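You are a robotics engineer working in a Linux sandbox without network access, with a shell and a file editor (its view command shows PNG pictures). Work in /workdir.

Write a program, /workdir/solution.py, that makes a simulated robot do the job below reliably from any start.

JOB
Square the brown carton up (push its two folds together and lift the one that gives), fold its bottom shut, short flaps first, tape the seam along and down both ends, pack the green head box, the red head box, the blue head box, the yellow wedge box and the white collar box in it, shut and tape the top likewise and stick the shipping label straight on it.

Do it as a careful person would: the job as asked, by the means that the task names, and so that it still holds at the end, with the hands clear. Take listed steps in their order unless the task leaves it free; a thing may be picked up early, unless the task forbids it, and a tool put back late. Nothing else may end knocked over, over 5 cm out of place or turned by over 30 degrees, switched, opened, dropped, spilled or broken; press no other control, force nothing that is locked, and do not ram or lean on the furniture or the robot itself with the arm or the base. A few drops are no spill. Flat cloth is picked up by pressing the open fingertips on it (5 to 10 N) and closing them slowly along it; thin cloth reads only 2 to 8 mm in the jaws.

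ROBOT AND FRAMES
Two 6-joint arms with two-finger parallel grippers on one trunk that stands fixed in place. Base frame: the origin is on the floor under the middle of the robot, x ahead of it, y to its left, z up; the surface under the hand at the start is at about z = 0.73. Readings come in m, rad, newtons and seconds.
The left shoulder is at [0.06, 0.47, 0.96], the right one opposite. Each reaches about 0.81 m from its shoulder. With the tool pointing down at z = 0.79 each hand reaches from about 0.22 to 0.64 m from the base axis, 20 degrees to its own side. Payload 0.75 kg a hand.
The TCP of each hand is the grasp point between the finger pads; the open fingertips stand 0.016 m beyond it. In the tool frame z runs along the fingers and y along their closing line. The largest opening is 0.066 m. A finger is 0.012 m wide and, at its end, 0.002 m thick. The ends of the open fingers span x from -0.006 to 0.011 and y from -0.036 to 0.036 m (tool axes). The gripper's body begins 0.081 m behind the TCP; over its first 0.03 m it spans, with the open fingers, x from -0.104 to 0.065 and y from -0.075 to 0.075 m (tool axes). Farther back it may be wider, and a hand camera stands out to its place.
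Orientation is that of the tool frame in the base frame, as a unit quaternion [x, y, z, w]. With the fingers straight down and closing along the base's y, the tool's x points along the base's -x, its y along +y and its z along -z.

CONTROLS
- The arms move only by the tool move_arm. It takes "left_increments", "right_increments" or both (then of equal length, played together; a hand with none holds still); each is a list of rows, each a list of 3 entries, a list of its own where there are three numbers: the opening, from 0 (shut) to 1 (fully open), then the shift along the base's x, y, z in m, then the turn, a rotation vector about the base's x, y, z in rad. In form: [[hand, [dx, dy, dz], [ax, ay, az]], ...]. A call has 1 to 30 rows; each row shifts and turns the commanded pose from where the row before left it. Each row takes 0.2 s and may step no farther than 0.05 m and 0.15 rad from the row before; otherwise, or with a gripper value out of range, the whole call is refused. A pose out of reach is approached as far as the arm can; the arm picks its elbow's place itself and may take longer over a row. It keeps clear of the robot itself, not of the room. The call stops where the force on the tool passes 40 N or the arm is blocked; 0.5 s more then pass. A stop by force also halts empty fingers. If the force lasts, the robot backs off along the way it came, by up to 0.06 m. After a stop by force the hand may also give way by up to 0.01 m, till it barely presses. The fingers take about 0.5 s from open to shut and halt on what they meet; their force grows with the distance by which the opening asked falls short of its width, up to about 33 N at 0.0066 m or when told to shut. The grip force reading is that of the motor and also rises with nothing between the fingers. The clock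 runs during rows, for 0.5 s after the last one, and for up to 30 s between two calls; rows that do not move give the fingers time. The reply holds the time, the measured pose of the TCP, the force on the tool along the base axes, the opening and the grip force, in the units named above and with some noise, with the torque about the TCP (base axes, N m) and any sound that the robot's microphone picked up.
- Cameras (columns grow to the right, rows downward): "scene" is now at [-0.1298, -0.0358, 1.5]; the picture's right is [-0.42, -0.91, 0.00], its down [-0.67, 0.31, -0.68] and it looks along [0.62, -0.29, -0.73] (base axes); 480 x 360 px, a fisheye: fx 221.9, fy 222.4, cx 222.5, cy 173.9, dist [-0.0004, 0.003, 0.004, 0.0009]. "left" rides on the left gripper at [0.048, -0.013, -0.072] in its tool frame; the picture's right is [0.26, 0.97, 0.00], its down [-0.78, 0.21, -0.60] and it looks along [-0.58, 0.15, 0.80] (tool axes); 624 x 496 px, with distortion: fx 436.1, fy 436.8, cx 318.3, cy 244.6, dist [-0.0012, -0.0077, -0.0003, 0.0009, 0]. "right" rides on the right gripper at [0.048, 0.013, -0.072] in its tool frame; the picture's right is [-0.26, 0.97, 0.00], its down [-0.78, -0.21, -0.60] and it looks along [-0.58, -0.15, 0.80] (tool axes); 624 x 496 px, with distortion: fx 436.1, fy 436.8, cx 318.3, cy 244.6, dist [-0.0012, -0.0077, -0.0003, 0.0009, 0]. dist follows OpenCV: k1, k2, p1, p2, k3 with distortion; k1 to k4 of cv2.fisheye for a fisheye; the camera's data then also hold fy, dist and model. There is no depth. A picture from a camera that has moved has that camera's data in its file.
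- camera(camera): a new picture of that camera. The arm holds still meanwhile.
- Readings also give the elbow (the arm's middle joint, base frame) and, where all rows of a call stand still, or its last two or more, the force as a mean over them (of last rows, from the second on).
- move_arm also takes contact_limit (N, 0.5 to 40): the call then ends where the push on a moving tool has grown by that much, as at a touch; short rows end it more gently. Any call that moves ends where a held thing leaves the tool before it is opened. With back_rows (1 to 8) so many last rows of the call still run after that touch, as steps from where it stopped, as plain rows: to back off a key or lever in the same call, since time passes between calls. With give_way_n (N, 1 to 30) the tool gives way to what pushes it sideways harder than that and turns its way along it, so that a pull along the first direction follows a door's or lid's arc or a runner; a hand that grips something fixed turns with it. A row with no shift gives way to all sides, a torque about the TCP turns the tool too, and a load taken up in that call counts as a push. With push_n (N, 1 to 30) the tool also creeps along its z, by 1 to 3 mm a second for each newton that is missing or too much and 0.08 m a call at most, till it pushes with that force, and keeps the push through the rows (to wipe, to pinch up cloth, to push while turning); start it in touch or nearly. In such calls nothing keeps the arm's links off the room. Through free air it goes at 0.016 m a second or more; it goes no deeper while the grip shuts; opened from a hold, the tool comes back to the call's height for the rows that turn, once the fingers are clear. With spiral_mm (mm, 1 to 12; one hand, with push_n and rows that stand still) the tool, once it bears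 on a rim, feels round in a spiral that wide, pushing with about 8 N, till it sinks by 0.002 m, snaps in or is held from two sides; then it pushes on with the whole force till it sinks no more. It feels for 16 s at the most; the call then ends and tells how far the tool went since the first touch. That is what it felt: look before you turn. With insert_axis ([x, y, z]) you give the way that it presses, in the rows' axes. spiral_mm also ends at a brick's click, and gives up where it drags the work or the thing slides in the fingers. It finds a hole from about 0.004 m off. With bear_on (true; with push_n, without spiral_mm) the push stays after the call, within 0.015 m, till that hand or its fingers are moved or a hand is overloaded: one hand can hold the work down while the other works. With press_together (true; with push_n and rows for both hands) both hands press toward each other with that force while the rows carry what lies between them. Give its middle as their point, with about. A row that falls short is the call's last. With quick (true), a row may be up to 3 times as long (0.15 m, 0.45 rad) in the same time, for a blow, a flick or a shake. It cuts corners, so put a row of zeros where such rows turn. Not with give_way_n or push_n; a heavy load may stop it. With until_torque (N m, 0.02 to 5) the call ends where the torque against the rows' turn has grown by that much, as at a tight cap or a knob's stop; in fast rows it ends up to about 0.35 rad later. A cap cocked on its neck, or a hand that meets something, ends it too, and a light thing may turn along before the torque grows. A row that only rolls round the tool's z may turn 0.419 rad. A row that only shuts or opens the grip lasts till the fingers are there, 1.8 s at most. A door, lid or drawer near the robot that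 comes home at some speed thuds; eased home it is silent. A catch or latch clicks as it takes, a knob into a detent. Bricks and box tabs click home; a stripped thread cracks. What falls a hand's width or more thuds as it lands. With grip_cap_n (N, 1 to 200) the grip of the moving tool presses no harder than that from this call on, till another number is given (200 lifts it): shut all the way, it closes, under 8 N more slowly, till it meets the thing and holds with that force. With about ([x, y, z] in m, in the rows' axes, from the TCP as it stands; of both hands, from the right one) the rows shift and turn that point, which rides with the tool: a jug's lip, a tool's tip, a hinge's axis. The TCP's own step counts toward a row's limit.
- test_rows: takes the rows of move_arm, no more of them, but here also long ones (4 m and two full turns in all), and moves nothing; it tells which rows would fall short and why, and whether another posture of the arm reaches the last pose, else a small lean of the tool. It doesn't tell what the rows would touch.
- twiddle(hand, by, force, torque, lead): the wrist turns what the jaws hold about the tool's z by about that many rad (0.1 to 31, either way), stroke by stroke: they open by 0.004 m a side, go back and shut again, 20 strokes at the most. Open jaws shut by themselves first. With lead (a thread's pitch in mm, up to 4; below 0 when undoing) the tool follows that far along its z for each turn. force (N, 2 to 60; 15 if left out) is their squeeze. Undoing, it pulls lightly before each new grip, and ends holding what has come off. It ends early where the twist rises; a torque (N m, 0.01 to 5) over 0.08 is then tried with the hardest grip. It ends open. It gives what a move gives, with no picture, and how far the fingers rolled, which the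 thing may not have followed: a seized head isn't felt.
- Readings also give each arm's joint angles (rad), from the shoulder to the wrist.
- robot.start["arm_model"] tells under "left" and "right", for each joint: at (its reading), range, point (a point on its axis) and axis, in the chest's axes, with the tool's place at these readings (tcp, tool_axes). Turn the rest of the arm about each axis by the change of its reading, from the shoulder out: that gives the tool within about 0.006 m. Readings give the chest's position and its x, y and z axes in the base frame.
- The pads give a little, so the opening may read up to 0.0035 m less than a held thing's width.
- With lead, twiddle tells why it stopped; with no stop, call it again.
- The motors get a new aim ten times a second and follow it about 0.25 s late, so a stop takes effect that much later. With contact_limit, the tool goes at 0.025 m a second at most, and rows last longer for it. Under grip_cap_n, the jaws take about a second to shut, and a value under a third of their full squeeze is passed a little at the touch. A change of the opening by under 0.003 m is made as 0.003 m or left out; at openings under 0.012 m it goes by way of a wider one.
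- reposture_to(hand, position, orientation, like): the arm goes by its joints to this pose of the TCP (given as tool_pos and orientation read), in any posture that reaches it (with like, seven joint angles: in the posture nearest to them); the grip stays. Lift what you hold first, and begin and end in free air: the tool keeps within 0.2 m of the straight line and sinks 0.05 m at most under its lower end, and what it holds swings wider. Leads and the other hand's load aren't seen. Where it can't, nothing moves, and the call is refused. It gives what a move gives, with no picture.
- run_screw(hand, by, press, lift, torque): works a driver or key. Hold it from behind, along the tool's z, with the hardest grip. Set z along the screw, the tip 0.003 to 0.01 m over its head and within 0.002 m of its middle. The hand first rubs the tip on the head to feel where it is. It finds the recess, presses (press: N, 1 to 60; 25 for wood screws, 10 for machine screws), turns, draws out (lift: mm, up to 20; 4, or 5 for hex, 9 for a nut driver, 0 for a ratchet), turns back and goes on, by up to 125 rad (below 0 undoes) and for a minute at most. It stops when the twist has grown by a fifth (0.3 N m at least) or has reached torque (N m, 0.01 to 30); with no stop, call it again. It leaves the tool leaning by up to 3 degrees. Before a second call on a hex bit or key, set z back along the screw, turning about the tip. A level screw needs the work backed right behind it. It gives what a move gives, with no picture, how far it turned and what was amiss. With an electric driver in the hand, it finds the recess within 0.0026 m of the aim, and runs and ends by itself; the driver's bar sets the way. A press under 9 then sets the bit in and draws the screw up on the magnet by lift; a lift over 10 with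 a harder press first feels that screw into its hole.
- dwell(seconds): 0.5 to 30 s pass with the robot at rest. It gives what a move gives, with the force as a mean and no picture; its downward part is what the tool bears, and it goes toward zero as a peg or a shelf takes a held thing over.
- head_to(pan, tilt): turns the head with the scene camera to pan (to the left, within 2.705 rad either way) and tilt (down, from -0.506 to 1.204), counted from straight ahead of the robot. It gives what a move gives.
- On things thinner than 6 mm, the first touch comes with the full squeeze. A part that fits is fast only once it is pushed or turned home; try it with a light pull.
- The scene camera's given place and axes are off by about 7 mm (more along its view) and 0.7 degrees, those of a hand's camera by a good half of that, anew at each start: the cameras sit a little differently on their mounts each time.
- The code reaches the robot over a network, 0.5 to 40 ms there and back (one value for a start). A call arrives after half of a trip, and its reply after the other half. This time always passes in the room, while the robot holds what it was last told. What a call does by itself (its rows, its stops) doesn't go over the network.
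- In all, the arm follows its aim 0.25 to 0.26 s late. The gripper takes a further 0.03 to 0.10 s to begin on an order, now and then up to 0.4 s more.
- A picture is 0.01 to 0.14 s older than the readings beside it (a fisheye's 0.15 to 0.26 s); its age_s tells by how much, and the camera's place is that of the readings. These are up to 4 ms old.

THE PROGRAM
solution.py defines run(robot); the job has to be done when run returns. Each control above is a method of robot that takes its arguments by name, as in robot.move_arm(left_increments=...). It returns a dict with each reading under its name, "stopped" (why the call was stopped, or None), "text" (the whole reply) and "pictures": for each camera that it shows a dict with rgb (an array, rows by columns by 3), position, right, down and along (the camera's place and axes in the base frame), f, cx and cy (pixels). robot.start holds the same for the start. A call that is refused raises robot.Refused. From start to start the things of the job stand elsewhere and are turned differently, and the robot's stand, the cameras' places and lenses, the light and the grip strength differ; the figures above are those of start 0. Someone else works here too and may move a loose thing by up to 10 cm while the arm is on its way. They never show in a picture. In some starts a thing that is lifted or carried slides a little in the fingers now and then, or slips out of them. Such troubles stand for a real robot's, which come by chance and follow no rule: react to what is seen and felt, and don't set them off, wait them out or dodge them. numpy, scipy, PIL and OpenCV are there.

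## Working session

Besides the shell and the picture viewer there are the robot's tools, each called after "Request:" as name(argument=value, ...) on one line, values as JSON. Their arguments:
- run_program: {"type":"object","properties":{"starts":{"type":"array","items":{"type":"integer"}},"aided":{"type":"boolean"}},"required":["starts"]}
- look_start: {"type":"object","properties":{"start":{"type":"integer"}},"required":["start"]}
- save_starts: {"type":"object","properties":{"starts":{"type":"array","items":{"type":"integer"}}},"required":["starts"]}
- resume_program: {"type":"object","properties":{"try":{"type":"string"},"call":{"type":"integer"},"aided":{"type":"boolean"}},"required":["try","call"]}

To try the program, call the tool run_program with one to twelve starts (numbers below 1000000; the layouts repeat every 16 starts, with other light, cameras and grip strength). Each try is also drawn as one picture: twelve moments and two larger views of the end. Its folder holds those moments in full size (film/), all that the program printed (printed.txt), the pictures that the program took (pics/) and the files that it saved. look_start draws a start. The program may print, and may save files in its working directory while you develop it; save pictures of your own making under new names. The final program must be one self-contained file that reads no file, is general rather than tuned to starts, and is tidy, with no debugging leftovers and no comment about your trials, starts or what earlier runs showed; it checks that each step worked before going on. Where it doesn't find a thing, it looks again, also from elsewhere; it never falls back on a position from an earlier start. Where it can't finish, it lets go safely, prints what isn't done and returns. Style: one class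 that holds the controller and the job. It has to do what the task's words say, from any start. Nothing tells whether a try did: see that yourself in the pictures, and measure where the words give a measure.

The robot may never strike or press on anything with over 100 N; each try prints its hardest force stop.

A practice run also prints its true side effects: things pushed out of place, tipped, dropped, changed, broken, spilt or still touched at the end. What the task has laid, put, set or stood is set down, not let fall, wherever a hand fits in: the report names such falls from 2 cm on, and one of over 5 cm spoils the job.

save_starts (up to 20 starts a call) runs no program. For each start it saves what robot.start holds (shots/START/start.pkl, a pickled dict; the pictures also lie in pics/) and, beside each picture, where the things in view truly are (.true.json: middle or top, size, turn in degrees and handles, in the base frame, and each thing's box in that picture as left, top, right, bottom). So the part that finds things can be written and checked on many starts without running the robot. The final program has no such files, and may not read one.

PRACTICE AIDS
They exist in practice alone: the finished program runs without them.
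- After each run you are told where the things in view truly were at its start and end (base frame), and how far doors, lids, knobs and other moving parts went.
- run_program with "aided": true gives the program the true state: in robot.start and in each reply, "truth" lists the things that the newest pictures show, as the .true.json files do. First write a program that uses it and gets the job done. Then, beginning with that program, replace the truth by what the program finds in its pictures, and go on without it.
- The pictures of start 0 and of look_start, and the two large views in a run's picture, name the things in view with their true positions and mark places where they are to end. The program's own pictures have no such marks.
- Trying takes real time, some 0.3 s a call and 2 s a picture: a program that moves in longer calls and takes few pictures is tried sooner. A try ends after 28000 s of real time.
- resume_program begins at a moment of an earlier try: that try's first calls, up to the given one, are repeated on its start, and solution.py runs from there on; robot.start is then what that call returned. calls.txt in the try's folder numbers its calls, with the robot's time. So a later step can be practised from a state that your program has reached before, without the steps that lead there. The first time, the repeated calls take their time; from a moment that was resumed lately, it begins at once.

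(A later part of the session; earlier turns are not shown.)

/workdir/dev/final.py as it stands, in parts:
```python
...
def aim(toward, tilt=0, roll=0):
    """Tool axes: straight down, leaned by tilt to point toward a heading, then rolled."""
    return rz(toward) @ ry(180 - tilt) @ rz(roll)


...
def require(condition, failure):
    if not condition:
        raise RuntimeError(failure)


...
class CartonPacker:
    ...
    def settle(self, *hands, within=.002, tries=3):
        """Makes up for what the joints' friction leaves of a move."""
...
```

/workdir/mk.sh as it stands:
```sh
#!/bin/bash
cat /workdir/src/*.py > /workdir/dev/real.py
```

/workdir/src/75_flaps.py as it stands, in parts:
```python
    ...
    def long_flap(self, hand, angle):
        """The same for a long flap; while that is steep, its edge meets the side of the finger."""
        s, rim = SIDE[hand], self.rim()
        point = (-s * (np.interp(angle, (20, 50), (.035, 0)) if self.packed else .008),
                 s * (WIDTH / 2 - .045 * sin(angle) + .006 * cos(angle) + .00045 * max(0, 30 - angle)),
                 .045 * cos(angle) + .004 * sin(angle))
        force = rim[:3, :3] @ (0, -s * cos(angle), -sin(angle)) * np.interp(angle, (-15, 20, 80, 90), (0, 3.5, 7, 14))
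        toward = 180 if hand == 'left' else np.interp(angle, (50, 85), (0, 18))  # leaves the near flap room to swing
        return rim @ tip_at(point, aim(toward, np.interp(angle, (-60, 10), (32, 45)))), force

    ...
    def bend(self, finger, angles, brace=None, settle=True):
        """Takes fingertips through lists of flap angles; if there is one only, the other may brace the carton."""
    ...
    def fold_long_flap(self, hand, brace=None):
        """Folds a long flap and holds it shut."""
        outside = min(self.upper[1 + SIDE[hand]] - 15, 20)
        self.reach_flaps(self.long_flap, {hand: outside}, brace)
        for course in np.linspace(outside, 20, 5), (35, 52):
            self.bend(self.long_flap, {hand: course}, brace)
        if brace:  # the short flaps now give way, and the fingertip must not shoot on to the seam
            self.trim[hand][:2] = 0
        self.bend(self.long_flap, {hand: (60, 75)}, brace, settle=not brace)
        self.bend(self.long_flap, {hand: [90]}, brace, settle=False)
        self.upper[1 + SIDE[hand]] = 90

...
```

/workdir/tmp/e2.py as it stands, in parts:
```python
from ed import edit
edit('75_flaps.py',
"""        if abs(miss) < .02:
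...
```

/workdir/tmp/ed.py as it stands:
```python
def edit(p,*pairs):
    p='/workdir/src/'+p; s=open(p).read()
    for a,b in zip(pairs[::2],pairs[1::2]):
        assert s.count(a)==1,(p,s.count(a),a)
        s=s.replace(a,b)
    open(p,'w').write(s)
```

```bash
cd /workdir; cat src/60_boxes.py src/80_tape.py
```

```text
    # Finding everything.

    def parked(self, hand):
        return np.linalg.norm(difference(self.goal[hand], PARKED[hand])) < .02

    def park(self, *hands):
        for hand in hands or HANDS:
            if not self.parked(hand):
                self.go(hand, PARKED[hand])

    def survey(self):
        """Finds the things, and learns from them how the arms and the cameras truly stand."""
        self.park()
        self.reply = self.robot.head_to(**HEAD)
        taken = [(self.look('scene'), self.reply)]
        for hand, (middle, directions) in SURVEY.items():
            for direction in directions:
                self.go(hand, eye_at(hand, [*middle, TABLE], .36, aim(*direction)))
                taken.append((self.look(hand), self.reply))
            self.park(hand)
        views, latest = [view for view, _ in taken], self.reply
        for camera in (*HANDS, 'scene'):
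            self.mats[camera] = mat_colour([view for view in views if view['camera'] == camera])
        for view, self.reply in taken:
            self.classify(view)
        self.reply = latest
        for name in ('carton', *BOXES):
            place = next((place for view in views if (place := self.spot(view, name)) is not None), None)
            if place is not None:
                self.places[name] = place
        require('carton' in self.places, 'the carton is not to be seen')
        require(np.median(self.calibrate(views)) > 60, 'the cameras do not agree on where the things are')
        self.headroom = .04
        view = self.look('scene')
        self.table_edge = left_edge(view, self.mats['scene'])
        print('#edge', round(self.table_edge, 3))
        for name in TITLES:
            if name in self.places and self.refind(view, name):
                continue
            self.places[name] = self.spot(view, name)
            if self.places[name] is None:
                del self.places[name]
                self.seek(name)

    # The small boxes. A grip is the tool's pose in the axes of a box, from the middle of its underside.

    @staticmethod
    def approach(hand, place, grip, lean=0):
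        """The poses from which a hand looks at a box, comes down on it and grips it."""
        grasp = flat(place) @ pose(UP * (.015 + .0003 * abs(lean)), rx(lean)) @ pose(-UP * .015) @ grip
        return [eye_at(hand, apply(flat(place), UP * .015), .2, grasp[:3, :3]), shifted(grasp, UP * .045), grasp]

    def grips(self, name, place, obstacles, shapes, least=0.):
        """The ways to take a box by its long sides, the best first; a shape is a hand, tilt, lean, shift and height."""
        found = []
        for toward, (hand, tilt, lean, shift, height) in product((0, 180), shapes):
            grip = turned(rz(toward)) @ pose((shift, 0, height), aim(0, tilt))
            ease = self.ease(hand, self.approach(hand, place, grip, lean), obstacles, self.sizes[name][1] + .022)
            if ease > least:
                flaws = abs(tilt - PACKING_TILT) / 500 + abs(lean) / 70 + abs(shift) * 4 + .15 * (hand == 'right')
                found.append((flaws - min(ease, .2), hand, grip, lean))
        return [way[1:] for way in sorted(found, key=lambda way: way[0])]

    def packing_grips(self, name, place, least=0.):
        shapes = [(hand, PACKING_TILT, 0, s * (LANES[name][0] - HAND_LANE), GRIP_HEIGHTS[name]) for hand, s in SIDE.items()]
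        return self.grips(name, place, [*self.obstacles(name, 'carton'), OPEN_CARTON], shapes, least)

    def tip_over(self, name):
        """Pushes a box that stands on its end over to the side where it has most room."""
        _, width, height = self.sizes[name]
        others, ways = self.obstacles(name), []
        for hand, side, tilt, turn in product(HANDS, (90, -90), (20, 0, -15), (0, 90, -90, 180)):
            frame = flat(self.places[name] + UP * side)
            path = [frame @ tip_at((x, 0, height + z), aim(turn, tilt))
                    for x, z in ((-width / 2 - .03, .03), (-width / 2 - .03, -.016), (.025, -.016), (.025, .04))]
            bed = apply(frame, [(width / 2 + height * share, 0, .01) for share in (.5, 1)])
            room = min(distances(bed, others).min(), self.table_edge - bed[1, 1], .08)
            ways.append((min(self.ease(hand, path, others), .05) * 10 + room, hand, path, np.r_[bed[0, :2], bearing(frame[:, 0])]))
        _, hand, (above, *path), place = max(ways, key=lambda way: way[0])
        self.park(OTHER[hand])
        self.grip[hand] = 0.
        self.go(hand, above)
        self.glide({hand: path}, speed=.05)
        self.sizes[name], self.places[name] = BOXES[name], place

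    def pick(self, name, choose):
        """Takes a box up from the table by the first of the ways that choose(place) gives; returns the hand or None."""
        for _ in range(8):
            if self.sizes[name][2] > .06:
                self.tip_over(name)
            expected, (length, width, height) = self.places[name], self.sizes[name]
            way = next(iter(choose(expected)), None)
            if way is None:
                return None
            hand, grip, lean = way
            self.park(OTHER[hand])
            self.grip[hand] = 1.
            self.go(hand, self.approach(hand, expected, grip, lean)[0])
            view = self.look(hand)
            if not self.refind(view, name):
                self.seek(name)
                continue
            self.see_stance(view, name)
            place = self.places[name]
            place[2] = expected[2] + wrap(place[2] - expected[2], 180)
            if np.hypot(*(place - expected)[:2]) > .015 or abs(place[2] - expected[2]) > 12 or self.sizes[name][2] != height:
                continue
            _, above, grasp = self.approach(hand, place, grip, lean)
            self.grip[hand] = min((width + .024) / JAW, 1.)
            self.glide({hand: above})
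            self.settle(hand, tries=2)
            if not self.move({hand: grasp}, speed=.08):
                self.settle(hand, tries=3)
                self.jaws(hand, 0)
                if abs(self.width(hand) - width) < .006:
                    self.held[hand] = name, grip, self.places.pop(name)
                    self.weight[hand] = (apply(inverse(grip), UP * height / 2), BOX_WEIGHTS[name])
                    self.load[hand] = np.array([[*apply(inverse(grip), (x, 0, height / 2)), .025]
                                                for x in (.015 - length / 2, 0, length / 2 - .015)])
                    self.glide({hand: shifted(grasp, UP * .055)}, speed=.1)
                    return hand
                self.jaws(hand, width + .024)
            self.glide({hand: above})
        raise RuntimeError(f'the {TITLES[name]} could not be picked up')

    def let_go(self, hand, opening):
        self.held[hand], self.weight[hand], self.load[hand] = None, (TIP, 0.), np.zeros((0, 4))
        self.jaws(hand, opening)

    def in_the_way(self, name):
        length, width, _ = self.sizes[name]
        edge = [(x * length, y * width, 0) for x in (-.5, 0, .5) for y in (-.5, .5)]
        return distances(apply(flat(self.places[name]), edge), WORK_AREA).min() < 0

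    def free_places(self, name, place):
        """The places where a box would be clear of everything, the nearest first."""
        length, width, _ = self.sizes[name]
        spares = np.mgrid[.23:.6:.025, -.49:.49:.025, -180:180:30].reshape(3, -1).T
        along = np.column_stack([np.cos(np.radians(spares[:, 2])), np.sin(np.radians(spares[:, 2])), 0 * spares[:, 2]])
        spines = [spares * [1, 1, 0] + UP * (TABLE + .005) + along * (length - width) * k for k in (-.5, 0, .5)]
        spares = spares[np.all([(distances(points, self.obstacles(name)) > .055) & (distances(points, WORK_AREA) > .035)
                                & (points[:, 1] < self.table_edge - .036) for points in spines], axis=0)]
        return spares[np.argsort(np.hypot(*(spares - place)[:, :2].T) + np.abs(wrap(spares[:, 2] - place[2])) / 3000)]

    def spare_place(self, name, spares, hand, grip):
        """The first of the places where a hand can set a box down so that it can be packed from there."""
        others = self.obstacles(name)
        for spare in spares[np.linalg.norm(spares[:, :2] - SHOULDER[hand][:2], axis=1) < .7]:
            if (self.ease(hand, self.approach(hand, spare, grip), others, self.sizes[name][1] + .022) > .1
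                    and self.packing_grips(name, spare, .1)):
                return spare
        return None

    def ways_aside(self, name, place):
        spares = self.free_places(name, place)
        shapes = product(HANDS, (20, 0, 30, 40, 50, -15, -30), (0, -10, 10, -20, 20), (0, -.018), [.026])
        ways = self.grips(name, place, self.obstacles(name, self.lying and 'carton'), shapes)[:20]
        return (way for way in ways if self.spare_place(name, spares, *way[:2]) is not None)

    def review(self):
        """Looks whether the boxes still lie where they did."""
        view = self.look('scene')
        for name in BOXES:
            if name in self.places:
                self.refind(view, name)

    def set_down(self, hand):
        """Sets the box in a hand on a free place, or else back where it came from."""
        name, grip, place = self.held[hand]
        self.review()
        spare = self.spare_place(name, self.free_places(name, place), hand, grip)
        spare = place if spare is None else spare
        down = flat(spare) @ grip
        self.go(hand, shifted(down, UP * .055), room=.012)
        self.glide({hand: shifted(down, UP * .012)}, speed=.1)
        self.settle(hand, within=.004, tries=1)
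        self.glide({hand: shifted(down, -UP * .002)}, speed=.04)
        self.let_go(hand, self.sizes[name][1] + .024)
        self.places[name] = spare
        self.glide({hand: shifted(down, UP * .06)})

    def set_aside(self, name):
        """Moves a box to a better place; tells whether there was a way to."""
        hand = self.pick(name, lambda place: self.ways_aside(name, place))
        if hand:
            self.set_down(hand)
        return bool(hand)

    def free_up(self, name):
        """Moves a box to a better place, or else the nearest box that can be moved."""
        lying = [other for other in BOXES if other in self.places]
        lying.sort(key=lambda other: np.linalg.norm((self.places[other] - self.places[name])[:2]))
        return any(self.set_aside(other) for other in lying[:3])

    def clear_work_area(self):
        for _ in range(4):
            for name in sorted(BOXES, key=lambda name: -self.places[name][1]):
                if self.in_the_way(name):
                    self.free_up(name)
            self.park()
            self.review()
            if not any(map(self.in_the_way, BOXES)):
                return
        raise RuntimeError('the work area could not be cleared')

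    # Taping. The gun hangs nose down from the right hand and goes from right to left.

    def hold_gun(self, in_hand):
        self.in_hand, self.contact['right'] = in_hand, apply(in_hand, ROLLER)
        self.load['right'] = np.column_stack([apply(in_hand, GUN_BALLS[:, :3]), GUN_BALLS[:, 3]])
        self.weight['right'] = (apply(in_hand, (.1, .01, 0)), 5.)

    @staticmethod
    def gun_arc(place):
        """The tool's poses as the gun, with its nose on the table, swings in the fingers till it leans on the hand."""
        gun = flat(place, TABLE + GUN_HEIGHT)
        nose, axes = apply(gun, (.24, 0, -GUN_HEIGHT)), (gun @ GUN_GRIP)[:3, :3]
        arm = apply(gun, GUN_GRIP[:3, 3]) - nose
        return [pose(nose + rotation(gun[:3, 1] * a) @ arm, axes) for a in np.linspace(0, math.radians(GUN_SWING + 4), 6)]

    def gun_place(self, place):
        """The place, turned a little about the grip if the wrist cannot turn that far."""
        trials = [np.r_[place[:2] + ((rz(place[2]) - rz(place[2] + turn)) @ GUN_GRIP[:3, 3])[:2], place[2] + turn]
                  for turn in (0, 4, -4, 8, -8, 12)]
        return max(trials, key=lambda trial: min(self.ease('right', self.gun_arc(trial)), .06))

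    def take_gun(self):
        for _ in range(6):
            expected = self.places['gun']
            self.grip['right'] = 1.
            self.go('right', eye_at('right', apply(flat(expected), (.09, 0, GUN_HEIGHT)), .24, aim(expected[2])))
            if not self.refind(self.look('right'), 'gun'):
                self.seek('gun')
            if np.linalg.norm((self.places['gun'] - expected) / (.02, .02, 12)) > 1:
                continue
            grasp, *arc = self.gun_arc(self.gun_place(self.places['gun']))
            self.grip['right'] = .7
            self.go('right', shifted(grasp, UP * .07))
            self.settle('right', tries=2)
            if not self.move({'right': grasp}, speed=.08):
                self.settle('right', tries=3)
                self.jaws('right', 0, rows=6, grip_cap_n=16)
                if .017 < self.width('right') < .028:
                    self.held['right'] = 'gun', self.places.pop('gun')
                    self.gun_home = self.held['right'][1] if self.gun_home is None else self.gun_home
                    self.hold_gun(GUN_HELD)
                    REP('gripped')
                    self.glide({'right': arc}, speed=.05)
                    self.jaws('right', 0, grip_cap_n=200)
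                    REP('swung')
                    self.glide({'right': shifted(arc[-1], UP * .03)})
                    return
                self.jaws('right', .045, grip_cap_n=200)
            self.glide({'right': shifted(grasp, UP * .07)})
        raise RuntimeError('the tape gun could not be picked up')

    def lay_gun(self):
        """Lays the gun back where it was found; while the carton is yet to be turned over, out of its way."""
        place = self.gun_place(self.gun_home if self.packed else GUN_REST)
        arc = self.gun_arc(place)[::-1]
        self.go('right', shifted(arc[0], UP * .03), room=.015)
        self.settle('right', within=.004, tries=1)
        self.glide({'right': arc}, speed=.06)
        REP('laid')
        self.contact['right'] = TIP
        self.let_go('right', .05)
        self.places['gun'] = place
        self.glide({'right': shifted(arc[-1], UP * .07)})

    def see_gun(self):
        """Measures how the gun sits in the hand, and in the same views where the carton stands."""
        def in_hand(x):
            return nudged(self.in_hand @ pose(GUN_GRIP[:3, 3]), x) @ pose(-GUN_GRIP[:3, 3])

        def model(x):
            return gun_layers(tool @ in_hand(x))

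        views, tool = [self.look('scene'), self.look('left')], self.tool('right')
        gun = gun_layers(tool @ self.in_hand)[1][1]
        self.see_carton(doubt=.012, corner=1, flaps=2 * (self.upper[0] < 80), views=[hidden(view, gun, 12) for view in views])
        views = [hidden(view, self.layers('carton', self.places['carton'])[0][1]) for view in views]
        x = search(views, model, np.zeros(6), (.015, 0, 0, 0, .12, .09), 3)
        self.hold_gun(in_hand(fit(views, model, x, (.01, .002, .003, .01, .06, .05))[0]))
        require(abs(rotvec((inverse(GUN_HELD) @ self.in_hand)[:3, :3])[1]) < .11, 'the tape gun has slid in the fingers')

    def veer(self):
        """How far both hands turn at the left end to make up for the carton's heading, as they have little reach to spare."""
        return np.clip(TAPING[2] + 1 - self.places['carton'][2], 0, 7)

    def roller(self, x, z, lean=0, push=0 * UP):
        """The tool's pose that has the roller on the seam's line, a little askew if the arm needs that.

        The gun's nose leans along the way.
        """
        y = np.interp(x, (-.084, .108), (.002, -.005))  # the tape's pull draws the roller aside
        axes = rz(np.interp(x, (.108, .133), (0, self.veer()))) @ ry(-lean) @ np.column_stack([-UP, -X, Y])
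        trials = [self.rim() @ tip_at((x, y, z), rz(skew) @ axes, ROLLER) @ inverse(self.in_hand)
                  for skew in (0, -2, 2, -4, 4, -6)]
        return max(trials, key=lambda frame: min(self.ease('right', [frame], push=push), .01))

    def roll(self, *stops, push=0 * UP, speed=.04, wait=0):
        """Takes the roller through stops; tells whether tape was heard to come off the roll."""
        before = self.sounds.count('rip')
        self.glide({'right': [self.roller(*stop, push) for stop in stops]}, speed=speed, push={'right': push}, wait=wait)
        REP(f'{stops[-1]} {np.linalg.norm(push):.0f}')
        return self.sounds.count('rip') > before

    def dab(self, stop, way, forces=(9, 12, 13)):
        """Presses the roller on, harder each time, till the tape takes."""
        return any(self.roll(stop, push=way * force, speed=.03, wait=3) for force in forces)

    def pressing(self, x, y, directions, veer=0):
        """The pose of the left fingertips on the long flaps, in the first direction that the arm can take."""
        trials = [self.rim() @ tip_at((x, y, .004), rz(veer) @ aim(*direction)) for direction in directions]
        return max(trials, key=lambda frame: min(self.ease('left', [shifted(frame, UP * .04)]),
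                                                 self.ease('left', [frame], push=-UP * 17), .02))

    def tape(self):
        """Lays a strip up the right end, along the seam and down the left end, and notes where it took."""
        self.grip['left'] = 1.
        self.go('right', self.roller(-.155, .045, -8))
        self.go('left', shifted(self.pressing(*ON_BOTH_FLAPS), UP * .086))
        self.see_gun()
        along = self.rim()[:3, 0]
        both_flaps, far_flap = self.pressing(*ON_BOTH_FLAPS), self.pressing(*ON_FAR_FLAP, self.veer())
        self.glide({'left': shifted(both_flaps, UP * .066)})
        self.settle('left', tries=2)
        self.glide({'left': both_flaps}, speed=.04, push={'left': -UP * 16})
        require(self.miss('left')[2] > -.016, 'the flaps cannot be pressed shut')
        self.roll((-.146, .02, -8), (-.144, -.045, -8), speed=.08)
        self.settle('right')
        self.sounds = ''
        took = [any(self.dab((-.126, z, -6), along) for z in (-.039, -.033))]
        took.append(any([self.dab((-.126, z, -6), along) for z in (-.022, -.008)]))
        self.roll((-.127, .008, -5), push=along * 4, speed=.03)
        self.roll((-.12, .026, -3), (-.084, .026, 2))
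        self.settle('right')
        took.append(self.dab((-.084, .016, 2), -UP))
        took.append(self.roll((-.06, .016, 6), (-.01, .016, 6), push=-UP * 8))
        self.glide({'left': shifted(both_flaps, UP * .026)}, speed=.04)
        self.grip['left'] = .013 / JAW
        self.glide({'left': [shifted(both_flaps, UP * .036 + along * .03), shifted(far_flap, UP * .031)]})
        self.settle('left', tries=2)
        self.move({'left': far_flap}, speed=.04, push={'left': -UP * 16})
        require(self.reply['left_wrist_force'][2] > 8, 'the carton cannot be held down')
        took.append(self.roll((.07, .016, 6), (.108, .016, 0), push=-UP * 8))
        self.roll((.122, .021, -18), (.133, .01, -38), (.136, -.006, -57))
        down = []
        for z in -.006, -.017, -.029:
            self.roll((.135, z, -57))
            self.settle('right', within=.003, tries=2)
            down.append(self.dab((.127, z, -57), -along, (8, 11)))
            self.roll((.135, z, -57))
        took.append(sum(down) > 1)
        print('#took', took, down, 'snap' in self.sounds)
        self.roll((.15, -.042, -45), (.15, .04, -20), speed=.05)
        self.upper[:], self.taped = 90, self.taped | took
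        self.move({'right': self.roller(.11, .13, -10)}, speed=.06)
        self.grip['left'] = .4
        self.move({'left': shifted(far_flap, UP * .035 - far_flap[:3, 2] * .02)})
```

```bash
cd /workdir; cat src/95_job.py src/85_pack.py
```

```text
    # The job. After a mishap each step can be taken up again.

    def lay_out(self):
        """Makes room, lays the flat carton ready and moves the boxes that could not be packed from where they lie."""
        self.clear_work_area()
        self.lay_out_carton()
        for name in BOXES:
            if not self.packing_grips(name, self.places[name], .05):
                self.set_aside(name)

    def seal(self):
        """Tapes the seam, and once more if the strip did not take everywhere."""
        if self.taped.all():
            return
        self.take_gun()
        MARK('gun')
        for _ in range(2):
            if not self.taped.all():
                self.tape()
        self.park('left')
        self.lay_gun()
        require(self.taped.all(), 'the tape did not take')

    def stand_on_top(self):
        if self.lying:
            self.carry(FOLDING, 90, 30, HEIGHT / 2)

    def shut_bottom(self):
        if np.abs((self.places['carton'] - FOLDING) / (.02, .03, 9)).max() > 1:
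            self.carry(FOLDING)
        self.shut_flaps()

    def tape_bottom(self):
        for _ in range(2):
            if np.abs((self.places['carton'] - TAPING) / (.015, .012, 4.5)).max() > 1:
                self.carry(TAPING)
        MARK('at taping')
        self.seal()

    def stand_upright(self):
        self.check_carton('the carton is not where it was taped')
        if self.lower[0] < 45:
            self.carry(PACKING, -180, 195)
        MARK('flipped')
        self.splay()

    def shut_top(self):
        self.park()
        self.check_carton('the carton is not where it was packed')
        self.shut_flaps()

    def tape_top(self):
        for _ in range(5):
            if self.places['carton'][1] > TAPING[1] + .012:
                self.nudge(TAPING)
            else:
                self.swing(TAPING)
        MARK('nudged')
        self.seal()
        self.check_carton('the carton is not where it was taped')

    def put_gun_back(self):
        """Sees to it that the gun lies as it was found."""
        for _ in range(3):
            self.park('right')
            self.seek('gun')
            now, home = (apply(flat(place), (.09, 0, 0)) for place in (self.places['gun'], self.gun_home))
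            print('#gun', (now - home).round(3), round(wrap(self.places['gun'][2] - self.gun_home[2])))
            if np.linalg.norm(now - home) < .04 and abs(wrap(self.places['gun'][2] - self.gun_home[2])) < 22:
                return
            self.take_gun()
            self.lay_gun()
        raise RuntimeError('the tape gun does not lie where it was found')

    def get_clear(self):
        """Draws the hands back, lays down the gun or the box that they still hold and parks them."""
        self.rest(1.5)
        for hand in HANDS:
            if hand in self.bending:
                finger, first, last = self.bending.pop(hand)
                self.move({hand: [finger(hand, angle)[0] for angle in np.linspace(last, first, 7)[1:]]}, speed=.08)
            if self.held[hand] and self.held[hand][0] != 'label' and self.width(hand) < .012:
                self.let_go(hand, JAW)
            if not self.held[hand]:  # shut fingers may have caught a flap between them
                self.contact[hand], self.grip[hand] = TIP, max(self.grip[hand], .25)
        for hand in HANDS:
            self.trim[hand], tool = np.zeros(6), self.tool(hand)
            way = [shifted(tool, UP * up - tool[:3, 2] * [.04, .04, 0]) for up in (.07, .13)]
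            for _ in range(3):
                if not self.parked(hand) and self.tool(hand)[2, 3] < tool[2, 3] + .06:
                    self.move({hand: way}, speed=.08, grip_cap_n=200)
        if 'carton' in self.places and not self.lying:
            known = self.places['carton'], self.corner
            if self.see_carton(doubt=.03) < .8:
                self.places['carton'], self.corner = known
        for hand in HANDS:
            name = self.held[hand] and self.held[hand][0]
            if name == 'gun':
                self.lay_gun()
            elif name in BOXES:
                self.set_down(hand)
            if name != 'label':
                self.park(hand)

    def take_stock(self):
        """Finds again what was dropped or may have been pushed."""
        if 'carton' not in self.places:
            return
        if self.lying:
            self.see_carton(doubt=.03, corner=40)
        else:
            self.inspect_carton('the carton is not to be seen')
        for name in TITLES:
            if name in self.places or name in self.packed:
                continue
            if name in BOXES and self.lower[0] > 45 and self.see_packed('left', name):
                self.packed.append(name)
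            else:
                self.seek(name)

    def attempt(self, title, step):
        """Tries a step up to five times; tells whether it was done."""
        for attempt in range(5):
            try:
                if attempt:
                    self.get_clear()
                    self.take_stock()
                step()
                return True
            except Exception as trouble:
                print(f'Trouble with {title}: {trouble}')
                TRACE(trouble)
        return False

    def work(self, first=0):
        steps = [('finding the things', self.survey), ('laying the things out', self.lay_out),
                 ('squaring the carton', self.square), ('standing it on its top', self.stand_on_top),
                 ('folding the bottom shut', self.shut_bottom), ('taping the bottom', self.tape_bottom),
                 ('standing the carton upright', self.stand_upright),
                 *[('packing the ' + TITLES[name], partial(self.pack, name)) for name in BOXES],
                 ('folding the top shut', self.shut_top), ('taping the top', self.tape_top),
                 ('sticking the label on', self.stick_label), ('putting the tape gun back', self.put_gun_back)]
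        for index, (title, step) in list(enumerate(steps))[first:]:
            if not self.attempt(title, step):
                self.attempt('getting the hands clear', self.get_clear)
                print('Not done:', ', '.join(title for title, _ in steps[index:]))
                return
            MARK(f'step {index} {title}')
        print('The carton is packed, taped and labelled.')


def run(robot):
    CartonPacker(robot).work()

    # Packing.

    def stowing(self, hand, name):
        """The poses by which a hand takes a box down into the carton."""
        _, lane, lean, under = LANES[name]
        rim, side = self.rim(), np.sign(lean)
        edge = side * self.sizes[name][1] / 2
        end = (rim @ pose((HAND_LANE, lane - edge, under + .005 - HEIGHT), rx(lean))
               @ pose((0, edge, GRIP_HEIGHTS[name]), aim(90 + 90 * SIDE[hand], PACKING_TILT)))

        def over(height, tilt):
            return shifted(end, UP * (TABLE + height - end[2, 3]) - rim[:3, 1] * side * .015) @ turned(ry(-tilt))

        return [over(.205, 12), over(.13, 4), over(.08 + under, 0), shifted(end, UP * .012), end]

    def see_packed(self, hand, name):
        """Tells whether a box lies in the carton."""
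        def model(place):
            return box_layers(name, self.sizes[name], place, TABLE + .007 + under)

        left, lane, _, under = LANES[name]
        middle = apply(self.rim(), (left, lane, under + .035 - HEIGHT))
        self.grip[hand] = 1.
        self.go(hand, eye_at(hand, middle, .29, self.rim()[:3, :3] @ aim(90 + 90 * SIDE[hand], -5)), room=.015)
        view, place = self.look(hand), np.r_[middle[:2], self.places['carton'][2]]
        place = search([view], model, place, (.025, .025, 20))
        print('#packed', name, round(match(view, model(place)), 2), (apply(inverse(self.rim()), [*place[:2], 0])[:2] * 1000).round())
        return match(view, model(place)) > .35

    def pack(self, name):
        if name in self.packed:
            return
        for attempt in range(4):
            hand = self.pick(name, lambda place: self.packing_grips(name, place))
            if hand:
                break
            require(attempt < 3 and self.free_up(name), f'the {TITLES[name]} cannot be reached')
        above, *entry, end = self.stowing(hand, name)
        self.go(hand, above, room=.015)
        self.settle(hand, within=.003, tries=2)
        self.glide({hand: entry}, speed=.1)
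        self.settle(hand, tries=2)
        REP('low')
        self.glide({hand: shifted(end, -UP * .002)}, speed=.04)
        self.let_go(hand, self.sizes[name][1] + .008)
        REP('open')
        self.glide({hand: [shifted(end, UP * .04), entry[0], above]}, speed=.1)
        require(self.see_packed(hand, name), f'the {TITLES[name]} is not to be seen in the carton')
        self.packed.append(name)
```

```bash
cd /workdir; cat tmp/seam.py; cat tmp/sw.py; cat dev/dr.py; ls runs | tail -30; cat t.sh
```

```text
import sys,re,glob,numpy as np
for d in sorted(glob.glob(f'/workdir/runs/{sys.argv[1]}*')):
    L=open(d+'/printed.txt').read().split('\n'); out=[]
    for l in L:
        m=re.match(r"(\d+) (\{[^}]*\}) L\(([-\d ]+)\) e\(([-\d ]+)\) F\(([-\d ]+)\) w\d+ R\(([-\d ]+)\) e\(([-\d ]+)\) F\(([-\d ]+)\) w\d+ \| true\(([-\d ]+) h(-?\d+).*?\) ([bt])\[([^\]]*)\] err\(([-\d ]+) h(-?\d+)",l)
        if m and m[11]==sys.argv[2] and m[2] in ("{'right': 20}","{'right': 52}","{'right': 75}","{'right': 90}","{'left': 20}","{'left': 75}","{'left': 90}"):
            v=lambda k:np.array(m[k].split(),float); h=np.radians(float(m[10])); y=np.array([-np.sin(h),np.cos(h)])
            fl=m[12].split()
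            out.append(f"{m[2][2]}{m[2][-3:-1]}:C{v(9)[0]:.0f},R{-(v(6)-v(9))[:2]@y:.0f},e{v(13)[0]:.0f},{fl[0] if m[2][2]=='r' else fl[2]}")
    print(d[-2:],' '.join(out[:7]))
import sys; sys.dont_write_bytecode=True; sys.path.insert(0,'/workdir/dev')
import h; from h import *
import dr
os.makedirs('/tmp/dry',exist_ok=True); os.chdir('/tmp/dry'); h.DRY=True
for place in [(.324,-.237,89),(.33,-.23,103),(.27,-.23,103),(.29,-.24,118),(.275,-.23,90),(.32,-.26,115)]:
    D=dr.Dry(); R,J,mark,rep=begin(D,'100_start95',565); J.places['carton']=np.array(place)
    try:
        for _ in range(3): J.swing(TAPING)
    except BaseException as e: print('ERR',repr(e)[:200])
    print(place,J.places['carton'],D.worst)
for r,n in (('100_start95',513),('100_start95',600)):
    pass
"""ideal-kinematics stand-in: python3 dev/dr.py [v]"""
import sys,re,os,io,contextlib; sys.dont_write_bytecode=True; sys.path.insert(0,'/workdir/dev')
import h; from h import *
class Dry:
    class Refused(Exception): pass
    def __init__(s): s.start=s.state=pickle.load(open('/workdir/shots/0/start.pkl','rb')); s.worst={}; s.t=0; s.last=.022
    def bind(s,J): s.J=J; s.state=dict(J.reply,heard='rip'); s.cmd=dict(J.sent); s.state.pop('truth',None)
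    def q(s,h): return np.delete(np.array(s.state[h+'_joint angles']),2)
    def put(s,h,T,q):
        J=s.J; s.state=dict(s.state); s.cmd[h]=T
        q2=q-(J.order(h,q,J.push[h])-q+J.error(h,q)); T=forward(h,q2)@inverse(forward(h,q))@T
        s.state[h+'_tool_pos']=T[:3,3]; s.state[h+'_orientation']=Rotation.from_matrix(T[:3,:3]).as_quat(); s.state[h+'_joint angles']=np.insert(q2,2,0); s.state[h+'_wrist_force']=-J.push[h]; s.state['stopped']=None; s.state['text']=''; s.state['time_s']=round(s.t)
    def move_arm(s,**kw):
        s.t+=.5+.2*max(len(kw.get(h+'_increments',[])) for h in HANDS)
        where='/'.join(f'{f.name}:{f.lineno}' for f in traceback.extract_stack() if 'real' in f.filename and f.name not in('play','move','glide','send'))
        for h in HANDS:
            for i,(g,d,a) in enumerate(kw.get(h+'_increments',[])):
                assert np.linalg.norm(d)<=.05 and np.linalg.norm(a)<=.15 and 0<=g<=1,(g,d,a)
                T=moved(s.cmd[h],np.r_[d,a]); q0=s.q(h); q=solve(h,T,q0)
                assert q is not None and margin(q)>-.05,('DRY out of reach',where,h,i,T[:3,3],None if q is None else np.degrees(q).round())
                m=min(margin(q),abs(q[4])-.1)
                if m<.1 and m<s.worst.get((where,h),(9,))[0]: s.worst[where,h]=(round(m,2),np.degrees(q).round())
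                if np.abs(q-q0).max()>.6: print('DRY jump',where,h,np.degrees(q0).round(),np.degrees(q).round())
                s.put(h,T,q); s.state[h+'_width']=max(g*.066,s.between(h) if g==0 else 0)
        return s.state
    def between(s,h):
        J=s.J; p=s.cmd[h][:3,3]
        if len(J.load[h]): return s.last
        for k,q in J.places.items():
            if k in BOXES and np.linalg.norm(p-np.r_[q[:2],.75])<.035: s.last=J.sizes[k][1]; return s.last
            if k=='gun' and np.linalg.norm(p-np.r_[q[:2],.755])<.07: s.last=.022; return .022
        return 0
    def reposture_to(s,hand,position,orientation,like):
        T=pose(position,Rotation.from_quat(orientation).as_matrix()); s.put(hand,T,solve(hand,T,np.delete(like,2))); return s.state
    def dwell(s,**kw): s.t+=kw['seconds']; return s.state
    def head_to(s,**kw): return s.state
if __name__=='__main__':
    os.makedirs('/tmp/dry',exist_ok=True); os.chdir('/tmp/dry'); h.DRY=True; import x
    D=Dry(); b=io.StringIO()
    try:
        with contextlib.redirect_stdout(b): x.run(D)
        print('dry ok',D.t)
    finally:
        print('\n'.join(l for l in b.getvalue().split('\n') if 'DRY' in l or l.startswith('#') or len(sys.argv)>1))
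        for k,v in D.worst.items(): print('tight',*k,*v)
099_start71
099_start73
099_start75
099_start76
099_start77
099_start78
100_start80
100_start81
100_start82
100_start84
100_start85
100_start86
100_start88
100_start90
100_start92
100_start93
100_start94
100_start95
101_start100
101_start101
101_start103
101_start104
101_start105
101_start106
101_start107
101_start111
101_start96
101_start97
101_start98
101_start99
#!/bin/bash
# t.sh RUN : troubles of each start of a run
for d in $(ls -d /workdir/runs/$1*); do echo "## $(basename $d) $(grep -E '^== step' $d/printed.txt | tail -1 | cut -c4-70) opened:$(grep -c '^== opened' $d/printed.txt)"
grep -h -E '^Trouble|^   at|#took|^FAILED|^The cart' $d/printed.txt | sed -E "s/a move was cut short //; s/\(the readings.*//; s/; the commanded.*//; s/, 'require:[0-9]*'//; s/, 'glide:[0-9]*'//; s/'//g; s/Trouble with /! /; s/True/1/g; s/False/0/g; s/, /,/g; s/the force on the tool passed its limit/force/; s/out of reach,approached as far as the arm can/SHORT/" | awk '/^   at/{print p $0; p=""; next} /^!/{p=$0; next} {print}' | sed 's/  */ /g' | cut -c1-${W:-190} | uniq | head -${N:-6}; done
```

```bash
cd /workdir; for d in runs/100_start* runs/099_start*; do echo "$(basename $d | cut -c10-) $(grep -hE "^[0-9]+ \{'left': (52|75)\}" $d/printed.txt | sed -E "s/^[0-9]+ \{'left': ([0-9]+)\} L\([^)]*\) e\(([^)]*)\) F\(([^)]*)\).* ([bt])\[([^]]*)\].*/\4\1 e(\2) F(\3) [\5];/" | tr '\n' ' ' | cut -c1-330)"; done
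```

```text
80 b52 e(1 -2 2) F(-5 -4 7) [90 97 47 96]; b75 e(9 5 -3) F(-0 -1 2) [90 97 82 96]; t52 e(-15 -3 -1) F(-10 2 2) [90 97 38 90]; t75 e(7 3 -1) F(1 -5 2) [90 97 80 90]; 
81 b52 e(-2 -2 2) F(-7 2 8) [90 97 44 96]; b75 e(6 5 -3) F(-1 -0 2) [90 97 80 96]; t52 e(-12 -2 -3) F(-8 -6 1) [90 96 35 90]; t75 e(1 1 -1) F(-3 3 8) [90 96 76 90]; 
82 b52 e(-3 -3 -0) F(-6 -5 6) [90 96 42 96]; b75 e(8 5 -3) F(-0 1 2) [90 96 83 96]; t52 e(-10 -2 -1) F(-8 0 0) [90 97 36 90]; t75 e(8 2 -1) F(0 -4 6) [90 97 80 90]; 
84 b52 e(-3 -2 2) F(-7 4 7) [90 96 38 96]; b75 e(1 -2 0) F(-3 0 8) [90 96 71 96]; t52 e(-5 -1 -4) F(-5 -2 8) [90 96 48 90]; t75 e(3 2 -2) F(-0 -2 1) [90 96 76 90]; 
85 b52 e(-3 -3 1) F(-7 -1 8) [90 97 40 96]; b75 e(7 4 -1) F(3 -7 3) [90 97 81 96]; t52 e(-12 -2 -0) F(-9 -4 4) [90 97 37 90]; t75 e(4 2 -2) F(-2 -4 2) [90 97 82 90]; 
86 b52 e(-4 -2 -0) F(-8 1 5) [90 97 38 96]; b75 e(0 -2 2) F(-3 -2 9) [90 97 70 96]; t52 e(-17 -2 -4) F(-10 -2 1) [90 97 35 90]; t75 e(1 0 2) F(-2 2 8) [90 97 76 90]; 
88 b52 e(-2 -2 1) F(-7 -4 5) [90 97 46 96]; b75 e(9 4 -1) F(-2 2 1) [90 97 82 96]; 
90 b52 e(-3 -3 4) F(-11 -0 16) [90 96 37 96]; b52 e(-3 -1 -1) F(-4 1 0) [53 96 29 96]; b75 e(-14 -4 -0) F(-8 -4 11) [53 96 32 96]; 
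92 b52 e(-5 -4 2) F(-7 -5 10) [90 96 37 95]; b75 e(-13 -9 10) F(-15 1 24) [90 96 38 95]; b52 e(-6 -3 0) F(-6 -1 7) [53 96 43 95]; b75 e(3 1 -1) F(-1 0 2) [53 96 77 95]; t52 e(-7 -2 -5) F(-7 2 7) [90 96 48 90]; t75 e(2 2 -4) F(-1 -5 2) [90 96 81 90]; 
93 b52 e(-4 -1 0) F(-9 5 4) [90 96 38 95]; b75 e(15 8 -4) F(3 -3 6) [90 96 83 95]; t52 e(-8 -3 1) F(-6 1 2) [90 95 46 90]; t75 e(9 4 -0) F(3 -2 2) [90 95 80 90]; 
94 b52 e(-3 -3 1) F(-8 1 9) [90 97 41 96]; b75 e(6 5 -2) F(-2 2 2) [90 97 82 96]; t52 e(-14 -2 -4) F(-8 -1 3) [90 90 36 90]; t75 e(14 6 -4) F(3 -5 4) [90 90 85 90]; 
95 b52 e(-4 -4 8) F(-7 -2 18) [90 97 34 96]; b75 e(7 -1 -10) F(-9 2 26) [91 97 91 97]; b52 e(-3 1 -3) F(-4 3 1) [53 97 52 96]; b75 e(0 0 -1) F(-2 3 4) [53 97 78 96]; t52 e(-14 -1 -5) F(-9 0 -0) [90 96 34 90]; t75 e(16 6 -1) F(3 -4 2) [90 96 81 90]; 
64 b52 e(-2 -1 2) F(-8 4 6) [90 96 44 96]; b75 e(7 5 -1) F(2 -3 4) [90 96 80 96]; t52 e(-13 -1 -5) F(-9 -1 -0) [90 96 35 90]; t75 e(20 6 -1) F(4 -2 3) [90 96 81 90]; 
65 b52 e(-4 -3 -0) F(-8 4 6) [90 96 44 92]; b75 e(3 -1 -0) F(-1 -2 7) [90 96 73 92]; t52 e(-11 -1 -4) F(-7 2 4) [90 97 35 90]; t75 e(8 5 -3) F(1 -3 4) [90 97 77 90]; 
66 
67 b52 e(-6 -3 -0) F(-9 -4 4) [90 97 39 95]; b75 e(14 7 -2) F(4 -5 3) [90 97 85 95]; t52 e(-6 -1 -3) F(-8 -2 9) [90 97 51 90]; t75 e(9 4 -2) F(-0 -0 1) [90 97 84 90]; 
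68 b52 e(-3 -3 2) F(-5 -1 8) [90 96 41 96]; b75 e(2 4 -3) F(-0 -3 4) [90 96 80 96]; 
70 
71 b52 e(-4 -2 1) F(-10 7 6) [90 91 39 94]; b75 e(-1 -3 2) F(-4 1 8) [90 91 70 94]; t52 e(-11 -2 -1) F(-10 1 3) [90 97 39 90]; t75 e(8 3 -1) F(2 -4 3) [90 97 79 90]; 
73 b52 e(-5 -4 -0) F(-6 -6 5) [90 97 40 96]; b75 e(11 6 -3) F(1 -0 3) [90 97 83 96]; t52 e(-7 -1 -2) F(-6 1 -0) [90 96 33 90]; t75 e(12 4 -4) F(-4 -2 6) [90 96 82 90]; 
75 b52 e(-4 -3 1) F(-6 -6 6) [90 94 41 93]; b75 e(8 4 -2) F(-2 2 2) [90 94 83 93]; t52 e(-9 -2 -3) F(-8 1 4) [90 97 47 90]; t75 e(0 1 -3) F(-2 -4 3) [90 97 83 90]; 
76 
77 
78 
```

```bash
cd /workdir; for d in runs/100_start* runs/099_start*; do echo "$(basename $d | cut -c10-) $(grep -hE "^[0-9]+ \{'right': (75|90)\}" $d/printed.txt | sed -E "s/^[0-9]+ \{'right': ([0-9]+)\} L.* R\([^)]*\) e\(([^)]*)\) F\(([^)]*)\).* ([bt])\[([^]]*)\].*/\4\1 e(\2) F(\3);/" | tr '\n' ' ' | cut -c1-330)"; done | head -14
cd tmp; python3 - <<'E'
from ed import edit
edit('75_flaps.py', "np.interp(angle, (50, 85), (0, 18))", "np.interp(angle, (50, 85), (0, 30))",
"""        self.bend(self.long_flap, {hand: (60, 75)}, brace, settle=not brace)
""", """        self.bend(self.long_flap, {hand: (60, 75)}, brace, settle=False)
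        if not brace:
            require(np.linalg.norm(self.reply[hand + '_wrist_force']) < 18, 'a long flap is jammed')
            self.settle(hand, within=.005, tries=2)
""")
E
cd ..; ./mk.sh; python3 dev/dr.py | tail -22 | cut -c1-200
```

```text
80 b75 e(-4 3 -0) F(3 4 2); b90 e(-1 0 3) F(-3 -1 16); t75 e(0 -4 -9) F(11 3 13); t90 e(2 -4 3) F(2 -7 32); 
81 b75 e(-5 2 -1) F(-0 1 2); b90 e(-1 -0 2) F(-5 0 15); t75 e(3 -1 -3) F(6 3 8); t90 e(-0 -2 1) F(-1 -6 27); 
82 b75 e(-5 2 -1) F(-2 -0 3); b90 e(-2 1 4) F(-3 -0 17); t75 e(-5 -3 -6) F(4 0 3); t90 e(-3 -2 3) F(-2 -6 25); 
84 b75 e(-2 1 -1) F(-1 1 2); b90 e(1 0 3) F(-4 -0 15); t75 e(3 -3 -3) F(2 2 6); t90 e(3 -3 3) F(-3 -4 22); 
85 b75 e(-5 3 -1) F(3 3 2); b90 e(-1 1 5) F(-3 -2 18); t75 e(-4 -5 -7) F(8 3 8); t90 e(-3 -4 5) F(-2 -10 32); 
86 b75 e(-5 2 -2) F(0 -0 2); b90 e(-2 1 4) F(-4 -1 18); t75 e(-2 -5 -8) F(7 1 10); t90 e(-1 -4 3) F(-0 -8 30); 
88 b75 e(-5 3 -1) F(2 1 2); b90 e(-4 3 4) F(-0 1 16); t75 e(14 -3 7) F(12 -2 25); 
90 b75 e(-5 3 0) F(3 4 2); b90 e(-3 -0 4) F(-4 -2 18); b75 e(-0 -3 -3) F(-4 -1 0); b90 e(1 -11 -16) F(-3 -2 1); 
92 b75 e(-2 1 -1) F(-2 -0 0); b90 e(1 1 4) F(-3 -1 17); b75 e(2 -2 -2) F(-3 -3 -1); b90 e(4 -2 3) F(-3 -1 13); t75 e(2 -4 -8) F(11 1 16); t90 e(3 -3 4) F(2 -9 34); 
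93 b75 e(-4 1 -2) F(-1 0 2); b90 e(-2 1 4) F(-3 0 14); t75 e(13 -2 9) F(12 -2 28); t75 e(5 -2 -8) F(12 0 17); t75 e(3 -3 -1) F(-1 -5 3); t90 e(4 -2 4) F(-3 -7 18); 
94 b75 e(-3 3 -0) F(2 4 2); b90 e(-0 -1 4) F(-3 -2 18); t75 e(-2 -4 -8) F(10 0 15); t90 e(-1 -4 4) F(1 -8 35); 
95 b75 e(-3 1 -2) F(-1 -0 1); b90 e(1 -1 3) F(-4 -1 15); b75 e(-1 -3 -4) F(-2 -2 1); b90 e(5 -5 2) F(-3 -1 14); t75 e(-2 -0 -2) F(1 2 5); t90 e(-2 -1 2) F(-2 -3 20); 
64 b75 e(-4 3 -1) F(1 1 2); b90 e(-3 3 4) F(-1 -1 15); t75 e(-0 -2 -3) F(1 1 8); t90 e(1 -2 3) F(-2 -2 23); 
65 b75 e(-3 0 -1) F(1 -2 2); b90 e(-2 1 4) F(-0 -1 16); t75 e(1 -2 -2) F(1 1 8); t90 e(2 -2 3) F(-1 -0 22); 
dry ok 683.7000000000007
#ways {'left': (0, 0, 1), 'right': (0, 0, 1)} [0.1, 0.1]
#gap -13 39 ['fold_long_flap:1670', 'reach_flaps:1599']
#gap -13 12 ['fold_long_flap:1670', 'reach_flaps:1599']
#ways {'left': (3, 0, 1), 'right': (0, 0, 1)} [0.1, 0.1]
#took [True, True, True, True, True, True] [True, True, True] False
#ways {'left': (12, -12, 1), 'right': (0, 0, 1)} [np.float64(0.04), 0.1]
#gap 199 -20 ['stand_upright:2089', 'carry:1478']
#gap 20 -17 ['stand_upright:2089', 'carry:1478']
#gap 4 -4 ['attempt:2174', 'pack:1908']
#gap 6 -3 ['attempt:2174', 'pack:1908']
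#gap 7 -13 ['attempt:2174', 'pack:1908']
#gap 5 -4 ['attempt:2174', 'pack:1908']
#gap 4 -6 ['attempt:2174', 'pack:1908']
#gap -11 32 ['fold_long_flap:1670', 'reach_flaps:1599']
#nudge left [-0.77  0.13 -0.63] 11
#took [True, True, True, True, True, True] [True, True, True] False
#way right 0 -90 -0.034 1.0
#gap 77 -14 ['lay_label:2001', 'take_label:1983']
#gun [0. 0. 0.] 0
```

```bash
cd /workdir/tmp; python3 - <<'E'
from ed import edit
edit('75_flaps.py', """        toward = 180 if hand == 'left' else np.interp(angle, (50, 85), (0, 30))  # leaves the near flap room to swing
""", """        aside = np.interp(angle, (50, 85), (0, 18 if self.packed else 30))  # leaves the near flap room to swing
""", "aim(toward, np.interp(angle, (-60, 10), (32, 45)))), force", "aim(180 if hand == 'left' else aside, np.interp(angle, (-60, 10), (32, 45)))), force",
"""        if not brace:
            require(np.linalg.norm(self.reply[hand + '_wrist_force']) < 18, 'a long flap is jammed')
""", """        require(hand == 'right' or np.linalg.norm(self.reply['left_wrist_force']) < 18, 'the near flap is jammed')
        if not brace:
""")
E
cd ..; cat runs/101_start96/printed.txt | head -30; ls runs/101_start96 runs/101_start96/film; cat runs/101_start99/printed.txt; grep -n -i -E "slip|slid|thud|left the" runs/101_start99/calls.txt | head
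```

```text
Trouble with packing the yellow box: the yellow box cannot be reached
Trouble with packing the yellow box: the yellow box cannot be reached
Trouble with packing the yellow box: the yellow box cannot be reached
Trouble with packing the yellow box: the yellow box cannot be reached
Trouble with packing the yellow box: the yellow box cannot be reached
Not done: packing the yellow box, packing the white box, folding the top shut, taping the top, sticking the label on, putting the tape gun back
runs/101_start96:
calls.txt
film
film.png
pics
printed.txt
solution.py

runs/101_start96/film:
00_0s.png
01_100s.png
02_177s.png
03_340s.png
04_494s.png
05_648s.png
06_714s.png
07_781s.png
08_817s.png
09_877s.png
10_899s.png
11_946s.png
Trouble with laying the things out: the left hand was stopped on its way (stopped in row 4 (left hand): the held thing left the tool; the commanded pose is now the measured one)
Trouble with taping the bottom: the right hand was stopped on its way (stopped in row 7 (right hand): the held thing left the tool; the commanded pose is now the measured one)
Trouble with taping the bottom: the right hand was stopped on its way (stopped in row 11 (right hand): the held thing left the tool; the commanded pose is now the measured one)
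Trouble with taping the bottom: the tape gun could not be picked up
Trouble with taping the bottom: a move was cut short (stopped in row 1 (right hand): the force on the tool passed its limit at 41 N (the readings are from after the stop); the commanded pose is now the measured one)
Trouble with taping the bottom: the tape gun could not be picked up
Not done: taping the bottom, standing the carton upright, packing the green box, packing the red box, packing the blue box, packing the yellow box, packing the white box, folding the top shut, taping the top, sticking the label on, putting the tape gun back
```

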